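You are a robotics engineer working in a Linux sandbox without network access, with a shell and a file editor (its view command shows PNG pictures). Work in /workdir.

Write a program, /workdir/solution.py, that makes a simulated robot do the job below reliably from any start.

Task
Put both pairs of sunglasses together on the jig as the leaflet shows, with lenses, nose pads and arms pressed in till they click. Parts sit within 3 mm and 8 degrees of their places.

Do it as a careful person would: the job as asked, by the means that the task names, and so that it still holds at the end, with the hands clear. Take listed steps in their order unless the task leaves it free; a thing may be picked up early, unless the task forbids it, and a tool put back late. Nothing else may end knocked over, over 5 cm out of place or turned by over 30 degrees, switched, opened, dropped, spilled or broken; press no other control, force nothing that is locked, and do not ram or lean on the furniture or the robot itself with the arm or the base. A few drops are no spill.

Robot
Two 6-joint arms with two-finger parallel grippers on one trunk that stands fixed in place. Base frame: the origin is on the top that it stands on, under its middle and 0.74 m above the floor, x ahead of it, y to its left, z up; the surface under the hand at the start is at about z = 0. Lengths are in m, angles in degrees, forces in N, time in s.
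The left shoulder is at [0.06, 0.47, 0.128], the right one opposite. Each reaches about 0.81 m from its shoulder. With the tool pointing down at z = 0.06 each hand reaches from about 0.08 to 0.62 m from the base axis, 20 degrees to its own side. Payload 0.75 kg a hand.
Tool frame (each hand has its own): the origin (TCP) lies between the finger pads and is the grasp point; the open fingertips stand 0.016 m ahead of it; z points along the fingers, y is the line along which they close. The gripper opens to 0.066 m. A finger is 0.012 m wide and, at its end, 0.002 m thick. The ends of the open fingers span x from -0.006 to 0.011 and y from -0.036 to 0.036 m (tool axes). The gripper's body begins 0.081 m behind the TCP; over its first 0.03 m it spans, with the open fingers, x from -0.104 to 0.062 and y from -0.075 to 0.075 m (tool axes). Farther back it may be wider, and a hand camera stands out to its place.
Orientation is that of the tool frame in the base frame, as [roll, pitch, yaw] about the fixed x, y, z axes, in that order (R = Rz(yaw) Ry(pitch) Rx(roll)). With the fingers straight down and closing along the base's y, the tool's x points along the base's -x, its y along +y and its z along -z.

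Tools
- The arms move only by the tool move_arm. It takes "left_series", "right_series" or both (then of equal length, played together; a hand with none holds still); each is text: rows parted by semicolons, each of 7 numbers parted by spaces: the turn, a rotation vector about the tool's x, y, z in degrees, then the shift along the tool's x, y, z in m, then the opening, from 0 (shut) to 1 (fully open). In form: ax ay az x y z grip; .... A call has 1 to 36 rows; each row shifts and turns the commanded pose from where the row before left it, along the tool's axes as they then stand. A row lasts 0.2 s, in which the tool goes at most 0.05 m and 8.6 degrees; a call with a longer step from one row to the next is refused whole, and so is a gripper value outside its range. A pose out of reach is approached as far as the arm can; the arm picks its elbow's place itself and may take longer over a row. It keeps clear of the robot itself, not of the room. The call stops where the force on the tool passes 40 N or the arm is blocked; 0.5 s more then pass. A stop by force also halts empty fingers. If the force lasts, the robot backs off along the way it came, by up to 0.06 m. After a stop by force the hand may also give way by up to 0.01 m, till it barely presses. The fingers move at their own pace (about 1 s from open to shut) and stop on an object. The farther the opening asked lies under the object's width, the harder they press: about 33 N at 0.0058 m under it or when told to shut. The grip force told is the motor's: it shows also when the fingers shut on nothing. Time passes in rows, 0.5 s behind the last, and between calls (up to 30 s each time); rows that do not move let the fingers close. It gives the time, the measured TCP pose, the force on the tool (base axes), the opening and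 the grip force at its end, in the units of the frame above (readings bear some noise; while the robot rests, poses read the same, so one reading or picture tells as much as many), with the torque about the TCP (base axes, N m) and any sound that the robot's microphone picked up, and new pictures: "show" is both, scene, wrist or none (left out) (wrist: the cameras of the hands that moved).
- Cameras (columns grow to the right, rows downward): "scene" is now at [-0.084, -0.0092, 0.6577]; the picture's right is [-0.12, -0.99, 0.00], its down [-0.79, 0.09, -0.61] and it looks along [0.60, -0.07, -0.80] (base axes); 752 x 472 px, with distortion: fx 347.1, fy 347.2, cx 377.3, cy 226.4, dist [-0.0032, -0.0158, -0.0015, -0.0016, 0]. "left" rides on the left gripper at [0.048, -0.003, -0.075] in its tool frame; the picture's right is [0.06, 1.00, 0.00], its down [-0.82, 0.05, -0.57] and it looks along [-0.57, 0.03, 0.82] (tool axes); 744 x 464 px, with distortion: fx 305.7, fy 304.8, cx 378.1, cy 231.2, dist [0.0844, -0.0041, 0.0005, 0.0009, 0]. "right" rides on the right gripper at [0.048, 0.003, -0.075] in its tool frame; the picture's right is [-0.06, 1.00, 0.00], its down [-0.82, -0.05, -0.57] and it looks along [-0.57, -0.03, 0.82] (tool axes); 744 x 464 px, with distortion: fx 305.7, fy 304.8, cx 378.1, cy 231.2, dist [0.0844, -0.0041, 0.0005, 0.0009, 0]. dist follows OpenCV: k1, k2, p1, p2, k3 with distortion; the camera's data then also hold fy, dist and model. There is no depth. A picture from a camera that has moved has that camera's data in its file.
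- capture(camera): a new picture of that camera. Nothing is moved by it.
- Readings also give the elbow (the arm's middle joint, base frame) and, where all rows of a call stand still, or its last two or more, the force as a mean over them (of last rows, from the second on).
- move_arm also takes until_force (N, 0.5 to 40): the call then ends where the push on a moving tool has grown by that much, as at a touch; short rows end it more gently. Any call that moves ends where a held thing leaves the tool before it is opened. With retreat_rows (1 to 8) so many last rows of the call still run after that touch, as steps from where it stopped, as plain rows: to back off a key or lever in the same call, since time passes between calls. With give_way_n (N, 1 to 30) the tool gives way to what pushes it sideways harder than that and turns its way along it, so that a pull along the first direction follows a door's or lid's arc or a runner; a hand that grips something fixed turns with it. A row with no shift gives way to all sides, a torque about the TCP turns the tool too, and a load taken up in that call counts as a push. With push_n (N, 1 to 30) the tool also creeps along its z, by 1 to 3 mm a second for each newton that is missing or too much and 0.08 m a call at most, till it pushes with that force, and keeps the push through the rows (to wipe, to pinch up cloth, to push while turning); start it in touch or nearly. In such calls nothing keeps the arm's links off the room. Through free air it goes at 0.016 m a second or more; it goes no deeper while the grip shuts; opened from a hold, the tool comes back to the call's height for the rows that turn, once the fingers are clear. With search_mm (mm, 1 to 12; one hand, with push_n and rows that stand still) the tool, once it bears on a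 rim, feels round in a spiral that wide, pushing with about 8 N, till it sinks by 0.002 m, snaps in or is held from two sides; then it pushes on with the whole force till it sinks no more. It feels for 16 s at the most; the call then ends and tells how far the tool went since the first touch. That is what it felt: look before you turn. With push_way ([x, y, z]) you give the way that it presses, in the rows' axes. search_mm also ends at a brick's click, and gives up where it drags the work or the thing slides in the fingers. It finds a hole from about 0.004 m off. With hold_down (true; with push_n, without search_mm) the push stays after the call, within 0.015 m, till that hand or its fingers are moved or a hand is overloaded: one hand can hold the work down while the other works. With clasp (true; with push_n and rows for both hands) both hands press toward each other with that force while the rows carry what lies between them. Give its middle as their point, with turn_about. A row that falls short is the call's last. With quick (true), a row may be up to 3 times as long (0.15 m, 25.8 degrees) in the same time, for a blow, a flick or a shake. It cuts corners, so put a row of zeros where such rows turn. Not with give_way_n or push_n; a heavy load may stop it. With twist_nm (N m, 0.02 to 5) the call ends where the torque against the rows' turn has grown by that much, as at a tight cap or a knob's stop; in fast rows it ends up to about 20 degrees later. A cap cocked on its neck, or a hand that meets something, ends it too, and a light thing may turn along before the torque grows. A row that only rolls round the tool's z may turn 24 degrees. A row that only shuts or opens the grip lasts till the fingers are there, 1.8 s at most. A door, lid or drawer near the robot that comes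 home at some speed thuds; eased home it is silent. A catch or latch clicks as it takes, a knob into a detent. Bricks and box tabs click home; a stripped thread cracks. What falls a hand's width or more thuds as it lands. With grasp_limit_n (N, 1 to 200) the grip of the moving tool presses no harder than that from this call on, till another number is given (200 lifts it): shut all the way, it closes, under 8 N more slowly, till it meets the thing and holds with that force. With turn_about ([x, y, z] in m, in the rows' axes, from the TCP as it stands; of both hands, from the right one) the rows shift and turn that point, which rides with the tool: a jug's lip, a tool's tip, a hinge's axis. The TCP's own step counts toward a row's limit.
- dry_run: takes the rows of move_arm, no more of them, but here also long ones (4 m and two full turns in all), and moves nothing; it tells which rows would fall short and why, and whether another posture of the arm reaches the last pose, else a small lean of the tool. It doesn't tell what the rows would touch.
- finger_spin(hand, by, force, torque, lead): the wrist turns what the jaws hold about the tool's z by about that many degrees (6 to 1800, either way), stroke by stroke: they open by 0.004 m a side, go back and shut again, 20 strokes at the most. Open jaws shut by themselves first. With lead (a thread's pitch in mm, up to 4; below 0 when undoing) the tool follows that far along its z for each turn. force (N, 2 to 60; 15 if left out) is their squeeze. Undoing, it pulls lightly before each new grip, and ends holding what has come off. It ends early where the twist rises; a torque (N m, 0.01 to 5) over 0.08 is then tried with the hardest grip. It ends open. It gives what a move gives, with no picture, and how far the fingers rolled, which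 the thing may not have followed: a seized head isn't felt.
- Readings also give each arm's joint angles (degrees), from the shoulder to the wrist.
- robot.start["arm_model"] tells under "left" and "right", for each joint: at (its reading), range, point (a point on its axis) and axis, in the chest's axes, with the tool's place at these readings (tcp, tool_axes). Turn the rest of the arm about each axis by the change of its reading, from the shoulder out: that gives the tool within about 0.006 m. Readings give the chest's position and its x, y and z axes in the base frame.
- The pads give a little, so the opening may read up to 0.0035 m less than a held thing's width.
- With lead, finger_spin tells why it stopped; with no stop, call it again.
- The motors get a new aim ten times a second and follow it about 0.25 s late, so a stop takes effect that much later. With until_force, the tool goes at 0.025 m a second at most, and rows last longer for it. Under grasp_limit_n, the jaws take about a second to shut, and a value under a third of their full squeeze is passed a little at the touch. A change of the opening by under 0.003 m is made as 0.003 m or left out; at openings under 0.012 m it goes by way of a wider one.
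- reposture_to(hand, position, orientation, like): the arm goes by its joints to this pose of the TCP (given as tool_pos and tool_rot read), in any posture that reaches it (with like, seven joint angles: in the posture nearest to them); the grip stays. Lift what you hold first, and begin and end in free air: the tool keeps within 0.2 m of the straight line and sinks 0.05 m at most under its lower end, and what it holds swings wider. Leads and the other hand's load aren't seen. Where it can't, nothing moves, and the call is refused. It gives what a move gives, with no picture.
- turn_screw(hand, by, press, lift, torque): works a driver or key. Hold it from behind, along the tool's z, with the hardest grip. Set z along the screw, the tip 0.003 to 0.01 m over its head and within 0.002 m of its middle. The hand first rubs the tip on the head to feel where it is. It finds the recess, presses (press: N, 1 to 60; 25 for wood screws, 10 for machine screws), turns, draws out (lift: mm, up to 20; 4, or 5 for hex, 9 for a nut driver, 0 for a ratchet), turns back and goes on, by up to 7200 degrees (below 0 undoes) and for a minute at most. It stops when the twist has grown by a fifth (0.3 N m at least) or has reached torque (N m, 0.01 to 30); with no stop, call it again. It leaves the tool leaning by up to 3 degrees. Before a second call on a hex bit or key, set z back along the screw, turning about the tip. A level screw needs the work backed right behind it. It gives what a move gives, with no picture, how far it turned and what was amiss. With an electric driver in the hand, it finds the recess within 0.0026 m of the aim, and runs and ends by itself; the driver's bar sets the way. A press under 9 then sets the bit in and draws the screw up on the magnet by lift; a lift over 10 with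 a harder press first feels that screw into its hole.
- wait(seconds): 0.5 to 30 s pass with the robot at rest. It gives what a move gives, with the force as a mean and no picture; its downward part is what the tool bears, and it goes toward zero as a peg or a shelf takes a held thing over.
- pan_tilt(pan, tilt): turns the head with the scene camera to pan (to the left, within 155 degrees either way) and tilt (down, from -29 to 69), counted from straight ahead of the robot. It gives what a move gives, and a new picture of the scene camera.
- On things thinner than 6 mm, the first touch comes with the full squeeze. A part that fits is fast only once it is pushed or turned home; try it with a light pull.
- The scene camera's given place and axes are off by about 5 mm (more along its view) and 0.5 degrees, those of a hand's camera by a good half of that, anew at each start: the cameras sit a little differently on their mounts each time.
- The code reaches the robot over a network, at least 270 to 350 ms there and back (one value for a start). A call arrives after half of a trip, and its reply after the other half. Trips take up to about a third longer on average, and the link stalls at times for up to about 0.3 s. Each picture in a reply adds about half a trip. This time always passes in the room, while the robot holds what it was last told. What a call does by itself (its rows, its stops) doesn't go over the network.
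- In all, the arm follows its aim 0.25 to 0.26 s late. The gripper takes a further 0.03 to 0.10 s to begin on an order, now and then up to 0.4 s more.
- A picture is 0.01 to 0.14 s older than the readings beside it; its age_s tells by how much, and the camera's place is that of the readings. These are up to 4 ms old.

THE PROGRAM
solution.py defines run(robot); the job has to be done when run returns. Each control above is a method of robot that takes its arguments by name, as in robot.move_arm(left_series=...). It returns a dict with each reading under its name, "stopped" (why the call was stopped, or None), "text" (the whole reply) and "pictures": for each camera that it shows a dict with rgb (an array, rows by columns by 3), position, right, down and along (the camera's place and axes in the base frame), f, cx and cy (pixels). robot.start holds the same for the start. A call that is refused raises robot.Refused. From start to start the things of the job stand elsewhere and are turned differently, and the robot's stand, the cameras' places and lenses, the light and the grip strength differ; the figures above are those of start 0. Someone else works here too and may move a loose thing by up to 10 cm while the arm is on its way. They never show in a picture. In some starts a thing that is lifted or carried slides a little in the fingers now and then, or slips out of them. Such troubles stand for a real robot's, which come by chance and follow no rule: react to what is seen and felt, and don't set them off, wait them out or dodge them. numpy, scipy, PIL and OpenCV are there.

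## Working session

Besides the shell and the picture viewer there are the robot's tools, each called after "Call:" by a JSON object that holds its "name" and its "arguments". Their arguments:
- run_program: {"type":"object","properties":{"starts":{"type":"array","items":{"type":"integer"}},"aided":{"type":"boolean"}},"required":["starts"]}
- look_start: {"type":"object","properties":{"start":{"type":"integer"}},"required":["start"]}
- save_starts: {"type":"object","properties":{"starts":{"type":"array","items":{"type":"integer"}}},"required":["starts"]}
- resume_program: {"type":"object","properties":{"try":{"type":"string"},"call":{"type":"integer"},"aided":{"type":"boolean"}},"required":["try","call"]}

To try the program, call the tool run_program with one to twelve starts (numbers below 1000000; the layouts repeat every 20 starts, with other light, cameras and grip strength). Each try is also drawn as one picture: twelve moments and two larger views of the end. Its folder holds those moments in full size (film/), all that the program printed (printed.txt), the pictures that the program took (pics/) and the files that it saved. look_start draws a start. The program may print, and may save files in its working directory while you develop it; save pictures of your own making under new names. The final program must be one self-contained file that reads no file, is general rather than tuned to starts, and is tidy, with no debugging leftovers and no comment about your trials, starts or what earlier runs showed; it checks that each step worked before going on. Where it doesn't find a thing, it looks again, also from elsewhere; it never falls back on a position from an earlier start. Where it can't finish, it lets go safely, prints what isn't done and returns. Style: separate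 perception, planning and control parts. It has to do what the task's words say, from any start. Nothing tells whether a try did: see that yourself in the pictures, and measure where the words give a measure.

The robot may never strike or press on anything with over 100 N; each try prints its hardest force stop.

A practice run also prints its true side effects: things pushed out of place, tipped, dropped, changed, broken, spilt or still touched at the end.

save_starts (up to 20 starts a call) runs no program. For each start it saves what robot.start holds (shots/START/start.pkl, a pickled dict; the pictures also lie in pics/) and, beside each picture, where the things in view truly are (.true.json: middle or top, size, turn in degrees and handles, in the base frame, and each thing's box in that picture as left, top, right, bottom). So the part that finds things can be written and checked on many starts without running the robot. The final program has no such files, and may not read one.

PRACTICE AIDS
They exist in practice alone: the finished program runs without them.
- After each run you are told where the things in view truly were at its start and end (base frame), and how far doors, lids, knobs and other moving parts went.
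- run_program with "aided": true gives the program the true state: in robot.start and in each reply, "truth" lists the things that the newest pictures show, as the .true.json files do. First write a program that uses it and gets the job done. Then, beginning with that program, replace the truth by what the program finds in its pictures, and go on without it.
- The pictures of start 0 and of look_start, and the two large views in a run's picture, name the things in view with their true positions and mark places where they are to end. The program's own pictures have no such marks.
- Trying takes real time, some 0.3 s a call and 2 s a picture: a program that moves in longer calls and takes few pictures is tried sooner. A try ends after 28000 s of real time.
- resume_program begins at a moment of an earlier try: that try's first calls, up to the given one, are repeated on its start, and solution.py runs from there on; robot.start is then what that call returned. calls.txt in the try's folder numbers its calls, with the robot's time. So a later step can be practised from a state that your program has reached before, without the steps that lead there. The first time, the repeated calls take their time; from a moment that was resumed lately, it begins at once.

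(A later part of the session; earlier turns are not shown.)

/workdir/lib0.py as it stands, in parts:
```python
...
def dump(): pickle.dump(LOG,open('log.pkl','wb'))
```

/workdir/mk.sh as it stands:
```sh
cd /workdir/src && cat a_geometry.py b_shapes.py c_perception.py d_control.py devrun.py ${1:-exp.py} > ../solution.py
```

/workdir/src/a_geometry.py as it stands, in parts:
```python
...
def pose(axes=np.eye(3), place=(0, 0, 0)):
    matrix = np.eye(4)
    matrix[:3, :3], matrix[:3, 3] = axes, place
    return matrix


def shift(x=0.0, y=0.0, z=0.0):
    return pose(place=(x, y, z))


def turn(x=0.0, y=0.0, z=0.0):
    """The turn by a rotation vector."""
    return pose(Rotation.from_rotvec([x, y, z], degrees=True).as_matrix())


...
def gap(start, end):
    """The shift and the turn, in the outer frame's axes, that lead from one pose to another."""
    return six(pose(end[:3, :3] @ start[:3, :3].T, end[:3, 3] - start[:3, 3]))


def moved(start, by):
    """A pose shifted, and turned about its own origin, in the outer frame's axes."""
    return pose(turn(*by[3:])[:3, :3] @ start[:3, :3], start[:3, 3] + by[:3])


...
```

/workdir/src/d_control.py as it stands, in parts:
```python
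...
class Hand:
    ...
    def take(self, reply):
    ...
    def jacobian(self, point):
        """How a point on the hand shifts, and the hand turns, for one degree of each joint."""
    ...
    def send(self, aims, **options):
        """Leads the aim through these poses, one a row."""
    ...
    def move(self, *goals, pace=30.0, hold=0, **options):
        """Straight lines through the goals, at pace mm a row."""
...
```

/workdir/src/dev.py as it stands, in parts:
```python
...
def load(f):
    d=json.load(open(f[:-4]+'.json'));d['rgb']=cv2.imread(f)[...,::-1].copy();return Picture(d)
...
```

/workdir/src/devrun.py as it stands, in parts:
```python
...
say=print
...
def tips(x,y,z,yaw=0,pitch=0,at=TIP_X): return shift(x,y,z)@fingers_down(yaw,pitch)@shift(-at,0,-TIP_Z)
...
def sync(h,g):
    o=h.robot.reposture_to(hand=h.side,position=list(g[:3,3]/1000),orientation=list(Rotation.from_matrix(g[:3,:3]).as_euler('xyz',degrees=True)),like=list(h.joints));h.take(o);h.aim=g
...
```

```bash
cd /workdir && cat > t2.py <<'EOF'
import pickle,numpy as np
np.set_printoptions(precision=2,suppress=True,linewidth=190,formatter={'float':lambda v:'%5.2f'%v})
L=pickle.load(open(f'runs/015_start0/log.pkl','rb'));k=-1
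for l in L:
    if l is None: k+=1;n=0;print('--',k) if k in (1,6,8,9) else 0;continue
    n+=1
    if k in (1,6,8,9) and n<17: print('%.1f'%l[0],'err',l[2],'cmd',l[3]+l[5][:3],'moved',l[4])
EOF
python t2.py; sed -n 28,34p runs/015_start0/calls.txt
```

```text
-- 1
66.4 err [-0.04  1.05  0.50] cmd [-0.14  0.21  0.55] moved [ 0.00  0.83  0.15 -0.02  0.16 -0.01]
70.2 err [-0.03  0.35  0.16] cmd [-0.11 -0.66  0.14] moved [-0.05  0.06  0.01  0.09  0.14 -0.05]
74.0 err [-0.02  0.38  0.02] cmd [-0.09 -0.61 -0.04] moved [ 0.02  0.07  0.00 -0.06  0.00  0.01]
77.8 err [-0.01  0.31  0.02] cmd [-0.04 -0.57 -0.06] moved [-0.01  0.03  0.06  0.01  0.06 -0.01]
81.6 err [-0.00  0.32 -0.10] cmd [-0.03 -0.52 -0.42] moved [ 0.01  0.02  0.01  0.00 -0.03  0.01]
85.5 err [-0.01  0.28 -0.08] cmd [-0.06 -0.48 -0.44] moved [-0.00  0.03 -0.01 -0.00 -0.02 -0.00]
89.3 err [-0.01  0.24 -0.05] cmd [-0.06 -0.43 -0.37] moved [-0.00  0.06 -0.00 -0.00 -0.06 -0.00]
93.1 err [-0.01  0.14  0.00] cmd [-0.05 -0.40 -0.15] moved [ 0.02  0.03  0.14 -0.06 -0.09  0.01]
96.9 err [ 0.00  0.27  0.00] cmd [-0.01 -0.36 -0.15] moved [-0.01  0.01  0.33  0.01 -0.20 -0.01]
100.8 err [ 0.01  0.14 -0.14] cmd [ 0.01 -0.36 -0.46] moved [-0.04  0.10 -0.06  0.08  0.02 -0.04]
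104.6 err [ 0.02  0.05 -0.10] cmd [ 0.04 -0.66 -0.49] moved [ 0.01  0.05 -0.08  0.00  0.03  0.01]
-- 6
430.5 err [ 0.09  1.16  0.34] cmd [ 0.28  0.47 -0.04] moved [ 0.19  0.61  0.24 -0.07 -0.10 -0.01]
431.9 err [-0.07  0.52  0.15] cmd [-0.04 -0.13 -0.29] moved [ 0.02  0.35 -0.11 -0.00  0.07  0.01]
435.7 err [-0.09  0.21  0.18] cmd [-0.05 -0.47 -0.27] moved [-0.02  0.09 -0.06  0.03  0.07 -0.02]
439.6 err [-0.08  0.17  0.18] cmd [-0.06 -0.42 -0.25] moved [-0.01 -0.01  0.20 -0.00 -0.20 -0.01]
443.4 err [-0.07  0.06  0.16] cmd [-0.07 -0.75 -0.22] moved [-0.02  0.03  0.03  0.03  0.04 -0.02]
447.2 err [-0.06  0.05  0.10] cmd [-0.09 -0.77 -0.20] moved [-0.02  0.04 -0.04  0.03  0.10  0.08]
451.1 err [-0.05  0.07  0.04] cmd [-0.10 -0.68 -0.30] moved [ 0.01  0.02  0.26 -0.07 -0.15 -0.10]
454.9 err [-0.03 -0.04 -0.07] cmd [-0.06 -1.10 -0.75] moved [ 0.02 -0.06 -0.16  0.00  0.21  0.02]
458.8 err [-0.05  0.15 -0.12] cmd [-0.11 -0.37 -0.77] moved [-0.03  0.09 -0.19  0.00  0.10  0.07]
462.6 err [-0.02  0.11 -0.02] cmd [-0.04 -0.48 -0.59] moved [-0.01  0.04 -0.08 -0.00  0.04 -0.01]
466.4 err [-0.01  0.10  0.01] cmd [-0.02 -0.50 -0.45] moved [ 0.01  0.02  0.03  0.00 -0.05  0.01]
470.2 err [-0.02  0.05  0.03] cmd [-0.04 -0.66 -0.38] moved [-0.01 -0.01  0.24 -0.00 -0.23 -0.01]
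474.1 err [-0.01 -0.08  0.01] cmd [-0.00 -1.18 -0.45] moved [ 0.01  0.02  0.01  0.00 -0.03  0.01]
477.9 err [-0.01 -0.11  0.03] cmd [-0.03 -1.33 -0.38] moved [ 0.00 -0.12  0.16 -0.03 -0.13 -0.00]
481.7 err [-0.00 -0.07 -0.00] cmd [ 0.02 -1.18 -0.51] moved [ 0.01 -0.01 -0.03  0.00  0.03  0.01]
485.5 err [-0.01  0.17  0.04] cmd [-0.03 -0.33 -0.34] moved [-0.03  0.08  0.24 -0.00 -0.00 -0.03]
-- 8
561.0 err [ 0.01  0.85  0.26] cmd [-0.03  0.02 -0.25] moved [-0.04  0.22  0.26  0.11  0.11 -0.04]
562.4 err [-0.00  0.71 -0.12] cmd [-0.06 -0.08 -1.00] moved [ 0.03  0.24 -0.01  0.01  0.38  0.03]
563.8 err [-0.03  0.70 -0.45] cmd [-0.19 -0.04 -1.41] moved [-0.01  0.11 -0.15  0.02  0.14 -0.01]
565.2 err [-0.03  0.67 -0.43] cmd [-0.19 -0.02 -1.41] moved [-0.07  0.06 -0.09 -0.00  0.03 -0.07]
566.7 err [ 0.04  0.64 -0.37] cmd [ 0.08 -0.02 -1.37] moved [ 0.02  0.16 -0.28 -0.02  0.03  0.02]
568.1 err [ 0.02  0.49 -0.11] cmd [ 0.04 -0.11 -1.09] moved [-0.00  0.03 -0.07 -0.00  0.04 -0.00]
569.5 err [ 0.03  0.48 -0.08] cmd [ 0.05 -0.08 -1.11] moved [-0.00  0.03 -0.03 -0.00 -0.00 -0.00]
570.9 err [ 0.03  0.45 -0.05] cmd [ 0.07 -0.06 -1.02] moved [-0.02  0.49 -0.46  0.11  0.56 -0.02]
574.8 err [ 0.00  0.30 -0.10] cmd [-0.03 -0.34 -1.14] moved [ 0.01  0.05 -0.26  0.00  0.22  0.01]
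578.6 err [-0.01  0.38 -0.03] cmd [-0.09 -0.29 -1.00] moved [ 0.00  0.08 -0.17  0.00  0.09  0.00]
582.4 err [-0.01  0.35  0.06] cmd [-0.10 -0.25 -0.63] moved [-0.05  0.20 -0.09  0.09  0.38 -0.04]
586.2 err [-0.01  0.37 -0.20] cmd [-0.08 -0.20 -1.15] moved [-0.01  0.11 -0.17  0.02  0.16 -0.01]
590.0 err [-0.00  0.36 -0.17] cmd [-0.07 -0.16 -1.18] moved [-0.04  0.07 -0.15  0.10  0.06 -0.03]
593.8 err [-0.01  0.32 -0.08] cmd [-0.08 -0.11 -1.20] moved [ 0.02  0.01 -0.05  0.00  0.04  0.02]
597.6 err [-0.03  0.34 -0.06] cmd [-0.15 -0.07 -1.17] moved [-0.01  0.13 -0.14 -0.00  0.02 -0.01]
601.5 err [-0.01  0.22  0.06] cmd [-0.11 -0.02 -0.68] moved [-0.01  0.26 -0.15  0.09  0.38 -0.00]
-- 9
702.2 err [ 0.06  1.89  0.14] cmd [ 0.23  1.65 -0.50] moved [ 0.02  1.77 -0.05  0.00 -0.04  0.03]
706.0 err [ 0.03  0.14  0.15] cmd [ 0.22 -0.06 -0.48] moved [ 0.00  0.11  0.01 -0.03 -0.02  0.01]
709.8 err [ 0.05  0.02  0.16] cmd [ 0.25 -0.54 -0.46] moved [-0.02  0.03 -0.07  0.07  0.16 -0.02]
713.6 err [ 0.02  0.10  0.11] cmd [ 0.20 -0.22 -0.43] moved [ 0.00 -0.02  0.08  0.03 -0.15  0.00]
717.5 err [ 0.00  0.02  0.14] cmd [ 0.11 -0.51 -0.41] moved [ 0.03  0.09 -0.08 -0.03  0.09 -0.07]
721.3 err [-0.00 -0.01  0.16] cmd [ 0.09 -0.64 -0.39] moved [ 0.00 -0.00 -0.00  0.00  0.00 -0.00]
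725.1 err [-0.00 -0.01  0.16] cmd [ 0.08 -0.64 -0.37] moved [ 0.01  0.01 -0.03  0.00  0.02  0.01]
728.9 err [-0.02 -0.01  0.17] cmd [ 0.02 -0.62 -0.34] moved [ 0.00 -0.03  0.10  0.00 -0.06  0.00]
732.8 err [-0.02 -0.01  0.12] cmd [ 0.02 -0.64 -0.32] moved [-0.00  0.05  0.04  0.07  0.03 -0.01]
736.6 err [-0.06 -0.04  0.05] cmd [-0.07 -0.77 -0.37] moved [-0.01 -0.02  0.06 -0.00 -0.04 -0.01]
740.4 err [-0.05 -0.05  0.02] cmd [-0.08 -0.81 -0.49] moved [-0.07 -0.04  0.03  0.06 -0.17 -0.08]
744.2 err [-0.02 -0.12  0.12] cmd [-0.00 -1.09 -0.28] moved [-0.06 -0.05  0.06  0.10  0.02  0.03]
748.1 err [-0.02 -0.06  0.05] cmd [ 0.00 -0.87 -0.35] moved [-0.01 -0.02  0.05 -0.00 -0.02 -0.01]
751.9 err [-0.01  0.24  0.08] cmd [ 0.03 -0.06 -0.25] moved [ 0.03  0.20  0.08 -0.03 -0.18  0.03]
755.7 err [-0.02 -0.07  0.12] cmd [-0.02 -0.88 -0.24] moved [ 0.03  0.03  0.06 -0.13 -0.03 -0.06]
759.6 err [ 0.03 -0.12  0.08] cmd [ 0.18 -1.08 -0.21] moved [ 0.04 -0.03  0.10  0.00 -0.06  0.04]
28 93.1 s move_arm
29 96.9 s move_arm
30 100.8 s move_arm
31 104.6 s move_arm
32 106.8 s move_arm
33 107.9 s move_arm
34 113.7 s move_arm
```

```bash
cd /workdir/src && cat > exp.py <<'EOF'
def run(robot):
    rng=np.random.default_rng(1);log=[]
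    h=Hand(robot,'right');g=tips(260,-100,160,0,0);h.move(g);sync(h,g)
    J=h.jacobian(h.pose[:3,3])
    for j,amp in ((5,1.),(0,.5),(2,1.)):
        seq=list(np.r_[np.arange(0,1.01,.125),np.arange(.875,-1.01,-.125)]*amp)+list(rng.uniform(-1,1,25)*amp)
        for c in seq:
            a=moved(g,J[:,j]*c);h.send([moved(a,J[:,1]*.5),a,a,a]);log.append((j,c,np.linalg.solve(J,gap(g,h.pose)),h.reply['right_mean force'],h.reply['right_moment'],h.reply['time_s']))
    pickle.dump(log,open('log.pkl','wb'))
EOF
sh ../mk.sh; cd ..; cat > t2.py <<'EOF'
import pickle,numpy as np,sys
np.set_printoptions(precision=2,suppress=True,linewidth=190)
L=pickle.load(open(f'runs/{sys.argv[1]}/log.pkl','rb'))
for j in sorted({l[0] for l in L}):
    R=[l for l in L if l[0]==j];print('joint',j,'others sd',np.std([l[2] for l in R],0))
    for part in (R[:25],R[25:]):
        print(' cmd',' '.join('%5.2f'%l[1] for l in part));print(' got',' '.join('%5.2f'%l[2][j%10] for l in part))
EOF
```

```text
(no output)
```

Call:
{"name": "run_program", "arguments": {"starts": [0]}}

```text
start 0: the program ran to its end; ended at 246 s after 152 calls; force stops 0; side effects: none; picture: runs/016_start0/film.png
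truly, at the start (base frame, m): tortoiseshell sunglasses front middle [0.232, 0.282, 0.026], turned -88.0 degrees; coral sunglasses front middle [0.239, -0.307, 0.026], turned -98.0 degrees; green lens middle [0.293, 0.334, 0.023], turned -88.0 degrees; green lens middle [0.297, 0.234, 0.023], turned -88.0 degrees; orange nose pad middle [0.294, 0.284, 0.025], turned -88.0 degrees; tortoiseshell sunglasses arm middle [0.338, 0.32, 0.08], turned -88.0 degrees; tortoiseshell sunglasses arm middle [0.34, 0.25, 0.08], turned -88.0 degrees; blue lens middle [0.308, -0.266, 0.023], turned -98.0 degrees; blue lens middle [0.294, -0.365, 0.023], turned -98.0 degrees; white nose pad middle [0.301, -0.316, 0.025], turned -98.0 degrees; coral sunglasses arm middle [0.35, -0.288, 0.08], turned -98.0 degrees; coral sunglasses arm middle [0.34, -0.357, 0.08], turned -98.0 degrees; sunglasses jig middle [0.35, 0.0, 0.018], turned -90.0 degrees; tortoiseshell parts board middle [0.287, 0.284, 0.022], turned -88.0 degrees; leaflet middle [0.556, -0.084, 0.133], turned -85.0 degrees; coral parts board middle [0.293, -0.315, 0.022], turned -98.0 degrees
truly, at the end (base frame, m): tortoiseshell sunglasses front middle [0.232, 0.282, 0.026], turned -88.0 degrees; coral sunglasses front middle [0.239, -0.307, 0.026], turned -98.0 degrees; green lens middle [0.293, 0.334, 0.023], turned -88.0 degrees; green lens middle [0.297, 0.234, 0.023], turned -88.0 degrees; orange nose pad middle [0.294, 0.284, 0.025], turned -88.0 degrees; tortoiseshell sunglasses arm middle [0.338, 0.32, 0.08], turned -88.0 degrees; tortoiseshell sunglasses arm middle [0.34, 0.25, 0.08], turned -88.0 degrees; blue lens middle [0.308, -0.266, 0.023], turned -98.0 degrees; blue lens middle [0.294, -0.365, 0.023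], turned -98.0 degrees; white nose pad middle [0.301, -0.316, 0.025], turned -98.0 degrees; coral sunglasses arm middle [0.35, -0.288, 0.08], turned -98.0 degrees; coral sunglasses arm middle [0.34, -0.357, 0.08], turned -98.0 degrees; sunglasses jig middle [0.35, 0.0, 0.018], turned -90.0 degrees; tortoiseshell parts board middle [0.287, 0.284, 0.022], turned -88.0 degrees; coral parts board middle [0.293, -0.315, 0.022], turned -98.0 degrees; leaflet middle [0.556, -0.084, 0.133], turned -85.0 degrees
```

```bash
cd /workdir && python t2.py 016_start0
```

```text
joint 0 others sd [0.22 0.13 0.22 0.04 0.16 0.09]
 cmd  0.00  0.06  0.12  0.19  0.25  0.31  0.38  0.44  0.50  0.44  0.38  0.31  0.25  0.19  0.12  0.06  0.00 -0.06 -0.12 -0.19 -0.25 -0.31 -0.38 -0.44 -0.50
 got  0.03  0.02  0.02  0.11  0.13  0.14  0.30  0.32  0.31  0.32  0.32  0.32  0.36  0.35  0.34  0.33  0.20  0.16  0.01 -0.10 -0.11 -0.11 -0.15 -0.26 -0.30
 cmd  0.22  0.04 -0.22 -0.34  0.47  0.02 -0.38  0.12  0.28  0.11  0.42 -0.46  0.03 -0.04 -0.44  0.14  0.35  0.09 -0.24  0.34  0.01  0.01  0.25 -0.35  0.32
 got  0.06  0.09 -0.07 -0.25  0.36  0.19 -0.28  0.00  0.18  0.20  0.41 -0.27 -0.07 -0.07 -0.20  0.12  0.43  0.42  0.16  0.37  0.39  0.35  0.36 -0.14  0.41
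joint 2 others sd [0.05 0.05 0.42 0.07 0.15 0.07]
 cmd  0.00  0.12  0.25  0.38  0.50  0.62  0.75  0.88  1.00  0.88  0.75  0.62  0.50  0.38  0.25  0.12  0.00 -0.12 -0.25 -0.38 -0.50 -0.62 -0.75 -0.88 -1.00
 got -0.56 -0.61 -0.57 -0.47 -0.14 -0.03  0.14  0.24  0.24  0.31  0.25  0.24 -0.04 -0.05 -0.08 -0.26 -0.46 -0.55 -0.58 -0.54 -0.82 -0.95 -1.04 -1.16 -1.25
 cmd  0.37  0.57 -0.62  0.60 -0.62 -0.84  0.71  0.72  0.75 -0.06 -0.45 -0.99  0.29  0.44  0.67 -0.44 -0.57  0.28  0.61  0.93 -0.70 -0.04  0.79 -0.15  0.18
 got -0.40 -0.27 -0.74 -0.38 -0.75 -0.90  0.05  0.23  0.30 -0.09 -0.46 -1.06 -0.55 -0.20 -0.16 -0.69 -0.97 -0.56 -0.19  0.11 -0.80 -0.88 -0.16 -0.40 -0.49
joint 5 others sd [0.03 0.09 0.1  0.06 0.11 0.54]
 cmd  0.00  0.12  0.25  0.38  0.50  0.62  0.75  0.88  1.00  0.88  0.75  0.62  0.50  0.38  0.25  0.12  0.00 -0.12 -0.25 -0.38 -0.50 -0.62 -0.75 -0.88 -1.00
 got  0.05  0.05  0.07  0.32  0.34  0.31  0.45  0.95  0.94  0.90  0.90  0.63  0.65  0.67  0.26  0.28  0.28 -0.16 -0.11 -0.11 -0.68 -0.69 -0.70 -0.74 -1.10
 cmd  0.02  0.90 -0.71  0.90 -0.38 -0.15  0.66 -0.18  0.10 -0.94  0.51  0.08 -0.34  0.58 -0.39 -0.09 -0.73 -0.19 -0.59 -0.48  0.50 -0.44 -0.03  0.96  0.92
 got -0.23  0.79 -0.68  0.79 -0.15 -0.16  0.63  0.14  0.16 -0.85  0.42  0.03 -0.59  0.42  0.03 -0.06 -0.47 -0.43 -0.48 -0.45  0.47 -0.36 -0.04  0.84  0.84
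```

```bash
cd /workdir && cat > t3.py <<'EOF'
import pickle,numpy as np,sys
np.set_printoptions(precision=2,suppress=True,linewidth=190,formatter={'float':lambda v:'%5.2f'%v})
A=pickle.load(open(f'runs/014_start0/log.pkl','rb'));B=pickle.load(open(f'runs/016_start0/log.pkl','rb'))
for i in list(range(0,101,5))+list(range(101,110)): print(i,A[i][0],'%5.2f'%A[i][1],A[i][2],np.array(A[i][3]),'|',B[i][2],np.array(B[i][3]))
EOF
python t3.py
```

```text
0 5  0.00 [ 0.17  0.77  0.11 -0.12 -0.04  0.18] [ 0.89  1.70  0.81] | [ 0.05  0.72  0.23  0.01  0.08  0.05] [ 0.62  1.17  0.52]
5 5  0.62 [ 0.13  0.83  0.13 -0.07  0.02  0.53] [ 0.20  0.22  0.32] | [ 0.02  0.91  0.19  0.01 -0.07  0.31] [-0.11  0.72 -0.46]
10 5  0.75 [ 0.09  0.71  0.38 -0.07 -0.11  0.79] [ 1.51  2.56  1.45] | [ 0.01  0.86  0.32  0.03 -0.15  0.90] [ 1.20  2.43  0.50]
15 5  0.12 [ 0.11  0.75  0.34 -0.12 -0.02  0.42] [-0.53 -0.60 -0.43] | [ 0.06  0.89  0.27 -0.13 -0.10  0.28] [-0.15  0.43 -0.50]
20 5 -0.50 [ 0.12  0.72  0.42  0.08 -0.06 -0.49] [-0.29  0.07  0.25] | [ 0.03  0.86  0.28  0.02  0.25 -0.68] [-1.42 -2.51 -1.43]
25 5  0.02 [ 0.10  0.72  0.45  0.09 -0.09 -0.12] [ 0.39  0.39  0.55] | [-0.03  0.93  0.19 -0.05  0.00 -0.23] [ 0.15  0.75  0.39]
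30 5 -0.15 [ 0.13  0.69  0.46  0.00 -0.13 -0.08] [-0.09 -0.49 -0.60] | [ 0.05  0.97  0.11  0.04  0.09 -0.16] [ 0.59  1.45  0.75]
35 5  0.51 [ 0.10  0.68  0.46  0.02 -0.11  0.60] [ 0.82  0.56  0.29] | [ 0.01  0.96  0.13 -0.07 -0.11  0.42] [-0.17 -0.14  0.17]
40 5 -0.09 [ 0.10  0.69  0.43  0.00 -0.09 -0.11] [ 0.02 -0.46 -0.59] | [ 0.04  1.05  0.08 -0.05 -0.02 -0.06] [ 0.25  0.02 -0.15]
45 5  0.50 [ 0.09  0.69  0.43  0.02 -0.09  0.68] [-0.48 -1.58 -1.14] | [ 0.06  1.08 -0.01 -0.08  0.14  0.47] [ 0.18  0.88 -0.12]
50 0  0.00 [ 0.07  0.68  0.46  0.01 -0.11  0.27] [ 0.43  0.85  0.52] | [ 0.03  1.13 -0.02  0.04  0.06  0.02] [ 1.20  2.32  0.92]
55 0  0.31 [ 0.28  0.71  0.40 -0.13 -0.04  0.39] [-0.33 -0.61 -0.85] | [ 0.14  1.11 -0.04  0.08  0.23  0.03] [-1.69 -3.77 -1.68]
60 0  0.38 [ 0.39  0.70  0.51 -0.13 -0.14  0.31] [ 0.10 -0.38  0.28] | [ 0.32  1.17 -0.04  0.08  0.17 -0.10] [ 0.40  0.18  0.21]
65 0  0.06 [ 0.38  0.72  0.40 -0.13 -0.05  0.19] [-0.98 -1.74 -1.29] | [ 0.33  1.17 -0.12 -0.00  0.20  0.12] [-0.99 -1.56 -0.92]
70 0 -0.25 [-0.04  0.63  0.50 -0.13 -0.06  0.07] [-0.11  0.04 -0.58] | [-0.11  1.18 -0.28 -0.00  0.35 -0.01] [-1.84 -3.42 -1.72]
75 0  0.22 [ 0.06  0.70  0.38  0.05  0.09  0.05] [-0.62 -1.13 -0.47] | [ 0.06  1.23 -0.28  0.04  0.22 -0.05] [ 0.05  0.02 -0.03]
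80 0  0.02 [ 0.16  0.72  0.35 -0.05  0.05 -0.14] [-1.32 -1.87 -0.58] | [ 0.19  1.26 -0.31  0.03  0.44 -0.02] [-1.86 -3.44 -1.66]
85 0  0.42 [ 0.27  0.72  0.29  0.00  0.02  0.06] [ 0.12 -0.09  0.04] | [ 0.41  1.32 -0.42 -0.05  0.21  0.02] [-0.47 -0.60  0.23]
90 0  0.14 [ 0.09  0.76  0.31  0.01 -0.04  0.09] [ 0.92  0.97  1.07] | [ 0.12  1.39 -0.50 -0.01  0.36  0.02] [-0.99 -1.23 -0.76]
95 0  0.01 [ 0.21  0.72  0.32 -0.08 -0.06  0.12] [ 0.13  0.71  0.67] | [ 0.39  1.46 -0.67 -0.09  0.42  0.20] [-0.90 -1.36 -0.31]
100 2  0.00 [ 0.42  0.75  0.32 -0.13 -0.00  0.23] [ 0.53  1.03 -0.27] | [ 0.41  1.47 -0.56 -0.05  0.20  0.11] [-0.39 -0.35 -0.54]
101 2  0.12 [ 0.40  0.73  0.37 -0.13 -0.03  0.21] [ 0.87  2.37  1.23] | [ 0.30  1.54 -0.61 -0.05  0.41  0.29] [ 1.11  1.66  0.86]
102 2  0.25 [ 0.33  0.65  0.56 -0.13 -0.14  0.15] [ 2.16  4.85  2.18] | [ 0.27  1.51 -0.57 -0.00  0.31  0.26] [ 0.22  0.97  0.08]
103 2  0.38 [ 0.06  0.74  0.48 -0.03  0.48 -0.15] [-1.20 -1.55 -0.71] | [ 0.25  1.48 -0.47 -0.00  0.24  0.25] [ 2.10  3.39  1.57]
104 2  0.50 [ 0.06  0.74  0.50 -0.03  0.46 -0.15] [-0.04  0.34  0.56] | [ 0.22  1.47 -0.14  0.03  0.28  0.21] [ 2.07  3.93  1.73]
105 2  0.62 [ 0.06  0.70  0.57 -0.07  0.29 -0.14] [ 0.80  1.68  1.81] | [ 0.20  1.41 -0.03  0.07  0.37  0.18] [ 1.86  3.02  1.69]
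106 2  0.75 [ 0.08  0.71  0.73 -0.07  0.12 -0.12] [ 1.68  3.24  2.44] | [ 0.17  1.45  0.14 -0.07  0.20  0.17] [ 1.64  3.17  1.36]
107 2  0.88 [ 0.03  0.70  0.89  0.02  0.01 -0.18] [ 1.68  3.36  2.35] | [ 0.19  1.39  0.24  0.01  0.42  0.18] [ 0.91  1.60  0.75]
108 2  1.00 [ 0.03  0.71  1.12  0.02 -0.22 -0.18] [ 2.21  3.90  2.29] | [ 0.16  1.41  0.24  0.15  0.37  0.13] [ 0.41  0.38  0.65]
109 2  0.88 [ 0.06  0.74  1.11 -0.03 -0.15 -0.15] [ 2.12  3.60  1.81] | [ 0.15  1.37  0.31  0.06  0.29  0.13] [ 0.84  0.66 -0.09]
```

```bash
cd /workdir/src && cat > exp.py <<'EOF'
def run(robot):
    h=Hand(robot,'right');g=tips(260,-100,160,0,0);h.move(g);sync(h,g)
    def raw(row,n):
        h.take(robot.move_arm(right_series='; '.join([row+' 1']*n)));return np.array(h.reply.get('right_mean force',h.force))
    for k in range(6): say('still',raw('0 0 0 0 0 0',12),gap(g,h.pose))
    for k in range(24):
        raw('0 0 0 0 %s 0'%('0.0002' if k<12 else '-0.0002'),1);say('ramp',k,raw('0 0 0 0 0 0',12),gap(g,h.pose))
    p=h.pose
    for k in range(6): raw('0 0 0 0.00004 0 0',36)
    say('tiny shift 8.64',gap(p,h.pose));p=h.pose
    for k in range(4): raw('0 0 0.04 0 0 0',36)
    say('tiny turn 5.76',gap(p,h.pose));p=h.pose
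    for k in range(2): raw('0 0 0 0.00026 0 0',36)
    say('shift 18.72',gap(p,h.pose));p=h.pose
    for k in range(2): raw('0 0 0.26 0 0 0',36)
    say('turn 18.72',gap(p,h.pose));p=h.pose
    sync(h,g)
    for k in range(3):
        h.send([g@shift(x=30)@turn(z=8),g]*8);h.send([g]*3);say('loops',gap(g,h.pose))
EOF
sh ../mk.sh
```

```text
(no output)
```

Call:
{"name": "run_program", "arguments": {"starts": [0]}}

```text
start 0: the program ran to its end; ended at 254 s after 77 calls; force stops 0; side effects: none; picture: runs/017_start0/film.png
truly, at the start (base frame, m): tortoiseshell sunglasses front middle [0.232, 0.282, 0.026], turned -88.0 degrees; coral sunglasses front middle [0.239, -0.307, 0.026], turned -98.0 degrees; green lens middle [0.293, 0.334, 0.023], turned -88.0 degrees; green lens middle [0.297, 0.234, 0.023], turned -88.0 degrees; orange nose pad middle [0.294, 0.284, 0.025], turned -88.0 degrees; tortoiseshell sunglasses arm middle [0.338, 0.32, 0.08], turned -88.0 degrees; tortoiseshell sunglasses arm middle [0.34, 0.25, 0.08], turned -88.0 degrees; blue lens middle [0.308, -0.266, 0.023], turned -98.0 degrees; blue lens middle [0.294, -0.365, 0.023], turned -98.0 degrees; white nose pad middle [0.301, -0.316, 0.025], turned -98.0 degrees; coral sunglasses arm middle [0.35, -0.288, 0.08], turned -98.0 degrees; coral sunglasses arm middle [0.34, -0.357, 0.08], turned -98.0 degrees; sunglasses jig middle [0.35, 0.0, 0.018], turned -90.0 degrees; tortoiseshell parts board middle [0.287, 0.284, 0.022], turned -88.0 degrees; leaflet middle [0.556, -0.084, 0.133], turned -85.0 degrees; coral parts board middle [0.293, -0.315, 0.022], turned -98.0 degrees
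truly, at the end (base frame, m): tortoiseshell sunglasses front middle [0.232, 0.282, 0.026], turned -88.0 degrees; coral sunglasses front middle [0.239, -0.307, 0.026], turned -98.0 degrees; green lens middle [0.293, 0.334, 0.023], turned -88.0 degrees; green lens middle [0.297, 0.234, 0.023], turned -88.0 degrees; orange nose pad middle [0.294, 0.284, 0.025], turned -88.0 degrees; tortoiseshell sunglasses arm middle [0.338, 0.32, 0.08], turned -88.0 degrees; tortoiseshell sunglasses arm middle [0.34, 0.25, 0.08], turned -88.0 degrees; blue lens middle [0.308, -0.266, 0.023], turned -98.0 degrees; blue lens middle [0.294, -0.365, 0.023], turned -98.0 degrees; white nose pad middle [0.301, -0.316, 0.025], turned -98.0 degrees; coral sunglasses arm middle [0.35, -0.288, 0.08], turned -98.0 degrees; coral sunglasses arm middle [0.34, -0.357, 0.08], turned -98.0 degrees; sunglasses jig middle [0.35, 0.0, 0.018], turned -90.0 degrees; tortoiseshell parts board middle [0.287, 0.284, 0.022], turned -88.0 degrees; coral parts board middle [0.293, -0.315, 0.022], turned -98.0 degrees; leaflet middle [0.556, -0.084, 0.133], turned -85.0 degrees
still [0.82 1.55 0.73] [-0.6  0.4 -6.5 -0.8  0.4  0. ]
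still [0.66 1.   0.46] [-0.4  0.  -6.7 -0.9  0.4  0. ]
still [0.52 0.86 0.27] [-0.5 -0.2 -6.9 -0.9  0.4  0. ]
still [0.33 0.68 0.18] [-0.5 -0.4 -7.  -1.   0.4  0. ]
still [0.31 0.42 0.18] [-0.6 -0.5 -7.1 -1.   0.4  0. ]
still [0.1  0.51 0.04] [-0.7 -0.4 -7.3 -1.   0.4  0. ]
ramp 0 [0.18 0.08 0.05] [-0.7 -0.5 -7.3 -1.   0.4  0. ]
ramp 1 [ 0.12  0.19 -0.16] [-0.7 -0.6 -7.4 -1.1  0.4  0. ]
ramp 2 [-0.06  0.14 -0.08] [-0.7 -0.6 -7.4 -1.1  0.4  0. ]
ramp 3 [-1.18 -2.25 -0.64] [-0.6 -0.4 -7.3 -1.   0.4  0. ]
ramp 4 [-1.35 -2.58 -0.88] [-0.5 -0.2 -7.1 -1.   0.4  0. ]
ramp 5 [-2.12 -3.73 -1.8 ] [-0.6 -0.4 -6.6 -1.1  0.4  0. ]
ramp 6 [-1.08 -2.06 -0.62] [-0.5 -0.2 -6.4 -1.1  0.4  0. ]
ramp 7 [-0.78 -1.54 -0.35] [-0.4 -0.1 -6.4 -1.1  0.4  0. ]
ramp 8 [-0.63 -0.96 -0.14] [-0.3  0.  -6.4 -1.1  0.4  0. ]
ramp 9 [-0.13 -0.33  0.61] [-0.4  0.1 -6.6 -1.1  0.4  0. ]
ramp 10 [-0.01 -0.5   0.44] [-0.3  0.2 -6.9 -1.1  0.4  0. ]
ramp 11 [-1.87 -3.82 -1.34] [-0.3  0.6 -6.7 -1.   0.4  0. ]
ramp 12 [-0.18 -0.72  0.45] [-0.3  0.7 -6.8 -1.   0.4  0. ]
ramp 13 [-0.27 -0.85  0.36] [-0.5  0.9 -7.  -1.1  0.4  0. ]
ramp 14 [-0.28 -0.61  0.22] [-0.5  1.  -7.2 -1.1  0.4  0. ]
ramp 15 [-0.16 -0.75  0.44] [-0.6  1.  -7.3 -1.1  0.4  0. ]
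ramp 16 [0.06 0.2  0.35] [-0.5  1.  -7.4 -1.1  0.4  0. ]
ramp 17 [0.09 0.07 0.17] [-0.5  0.9 -7.5 -1.1  0.4  0. ]
ramp 18 [1.55 3.28 1.5 ] [-0.6  0.4 -7.8 -1.2  0.4  0. ]
ramp 19 [-0.06  0.14 -0.24] [-0.6  0.3 -7.8 -1.2  0.4  0. ]
ramp 20 [0.76 1.35 0.71] [-0.6  0.2 -8.  -1.2  0.4  0. ]
ramp 21 [0.3  0.91 0.66] [-0.4  0.1 -8.  -1.2  0.4  0. ]
ramp 22 [1.43 2.65 0.91] [-0.5  -0.1  -8.2  -1.2   0.5   0.01]
ramp 23 [1.07 2.07 0.62] [-0.5  -0.4  -8.3  -1.2   0.5   0.01]
tiny shift 8.64 [ 0.2 -0.2  0.3 -0.  -0.1 -0.1]
tiny turn 5.76 [-0.3   0.    0.    0.2   0.09 -5.5 ]
shift 18.72 [-19.4    3.2   -3.8   -0.69   0.17   0.01]
turn 18.72 [ -0.8   -1.2    1.2   -0.25  -0.56 -18.7 ]
loops [-1.   -3.2  -6.4  -0.9   0.7  -0.29]
loops [-1.3 -3.5 -5.9 -0.7  0.5 -0.4]
loops [-2.  -1.6 -6.9 -0.9  0.6 -0.1]
```

```bash
cd /workdir && head -20 runs/017_start0/printed.txt
```

```text
still [0.82 1.55 0.73] [-0.6  0.4 -6.5 -0.8  0.4  0. ]
still [0.66 1.   0.46] [-0.4  0.  -6.7 -0.9  0.4  0. ]
still [0.52 0.86 0.27] [-0.5 -0.2 -6.9 -0.9  0.4  0. ]
still [0.33 0.68 0.18] [-0.5 -0.4 -7.  -1.   0.4  0. ]
still [0.31 0.42 0.18] [-0.6 -0.5 -7.1 -1.   0.4  0. ]
still [0.1  0.51 0.04] [-0.7 -0.4 -7.3 -1.   0.4  0. ]
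ramp 0 [0.18 0.08 0.05] [-0.7 -0.5 -7.3 -1.   0.4  0. ]
ramp 1 [ 0.12  0.19 -0.16] [-0.7 -0.6 -7.4 -1.1  0.4  0. ]
ramp 2 [-0.06  0.14 -0.08] [-0.7 -0.6 -7.4 -1.1  0.4  0. ]
ramp 3 [-1.18 -2.25 -0.64] [-0.6 -0.4 -7.3 -1.   0.4  0. ]
ramp 4 [-1.35 -2.58 -0.88] [-0.5 -0.2 -7.1 -1.   0.4  0. ]
ramp 5 [-2.12 -3.73 -1.8 ] [-0.6 -0.4 -6.6 -1.1  0.4  0. ]
ramp 6 [-1.08 -2.06 -0.62] [-0.5 -0.2 -6.4 -1.1  0.4  0. ]
ramp 7 [-0.78 -1.54 -0.35] [-0.4 -0.1 -6.4 -1.1  0.4  0. ]
ramp 8 [-0.63 -0.96 -0.14] [-0.3  0.  -6.4 -1.1  0.4  0. ]
ramp 9 [-0.13 -0.33  0.61] [-0.4  0.1 -6.6 -1.1  0.4  0. ]
ramp 10 [-0.01 -0.5   0.44] [-0.3  0.2 -6.9 -1.1  0.4  0. ]
ramp 11 [-1.87 -3.82 -1.34] [-0.3  0.6 -6.7 -1.   0.4  0. ]
ramp 12 [-0.18 -0.72  0.45] [-0.3  0.7 -6.8 -1.   0.4  0. ]
ramp 13 [-0.27 -0.85  0.36] [-0.5  0.9 -7.  -1.1  0.4  0. ]
```

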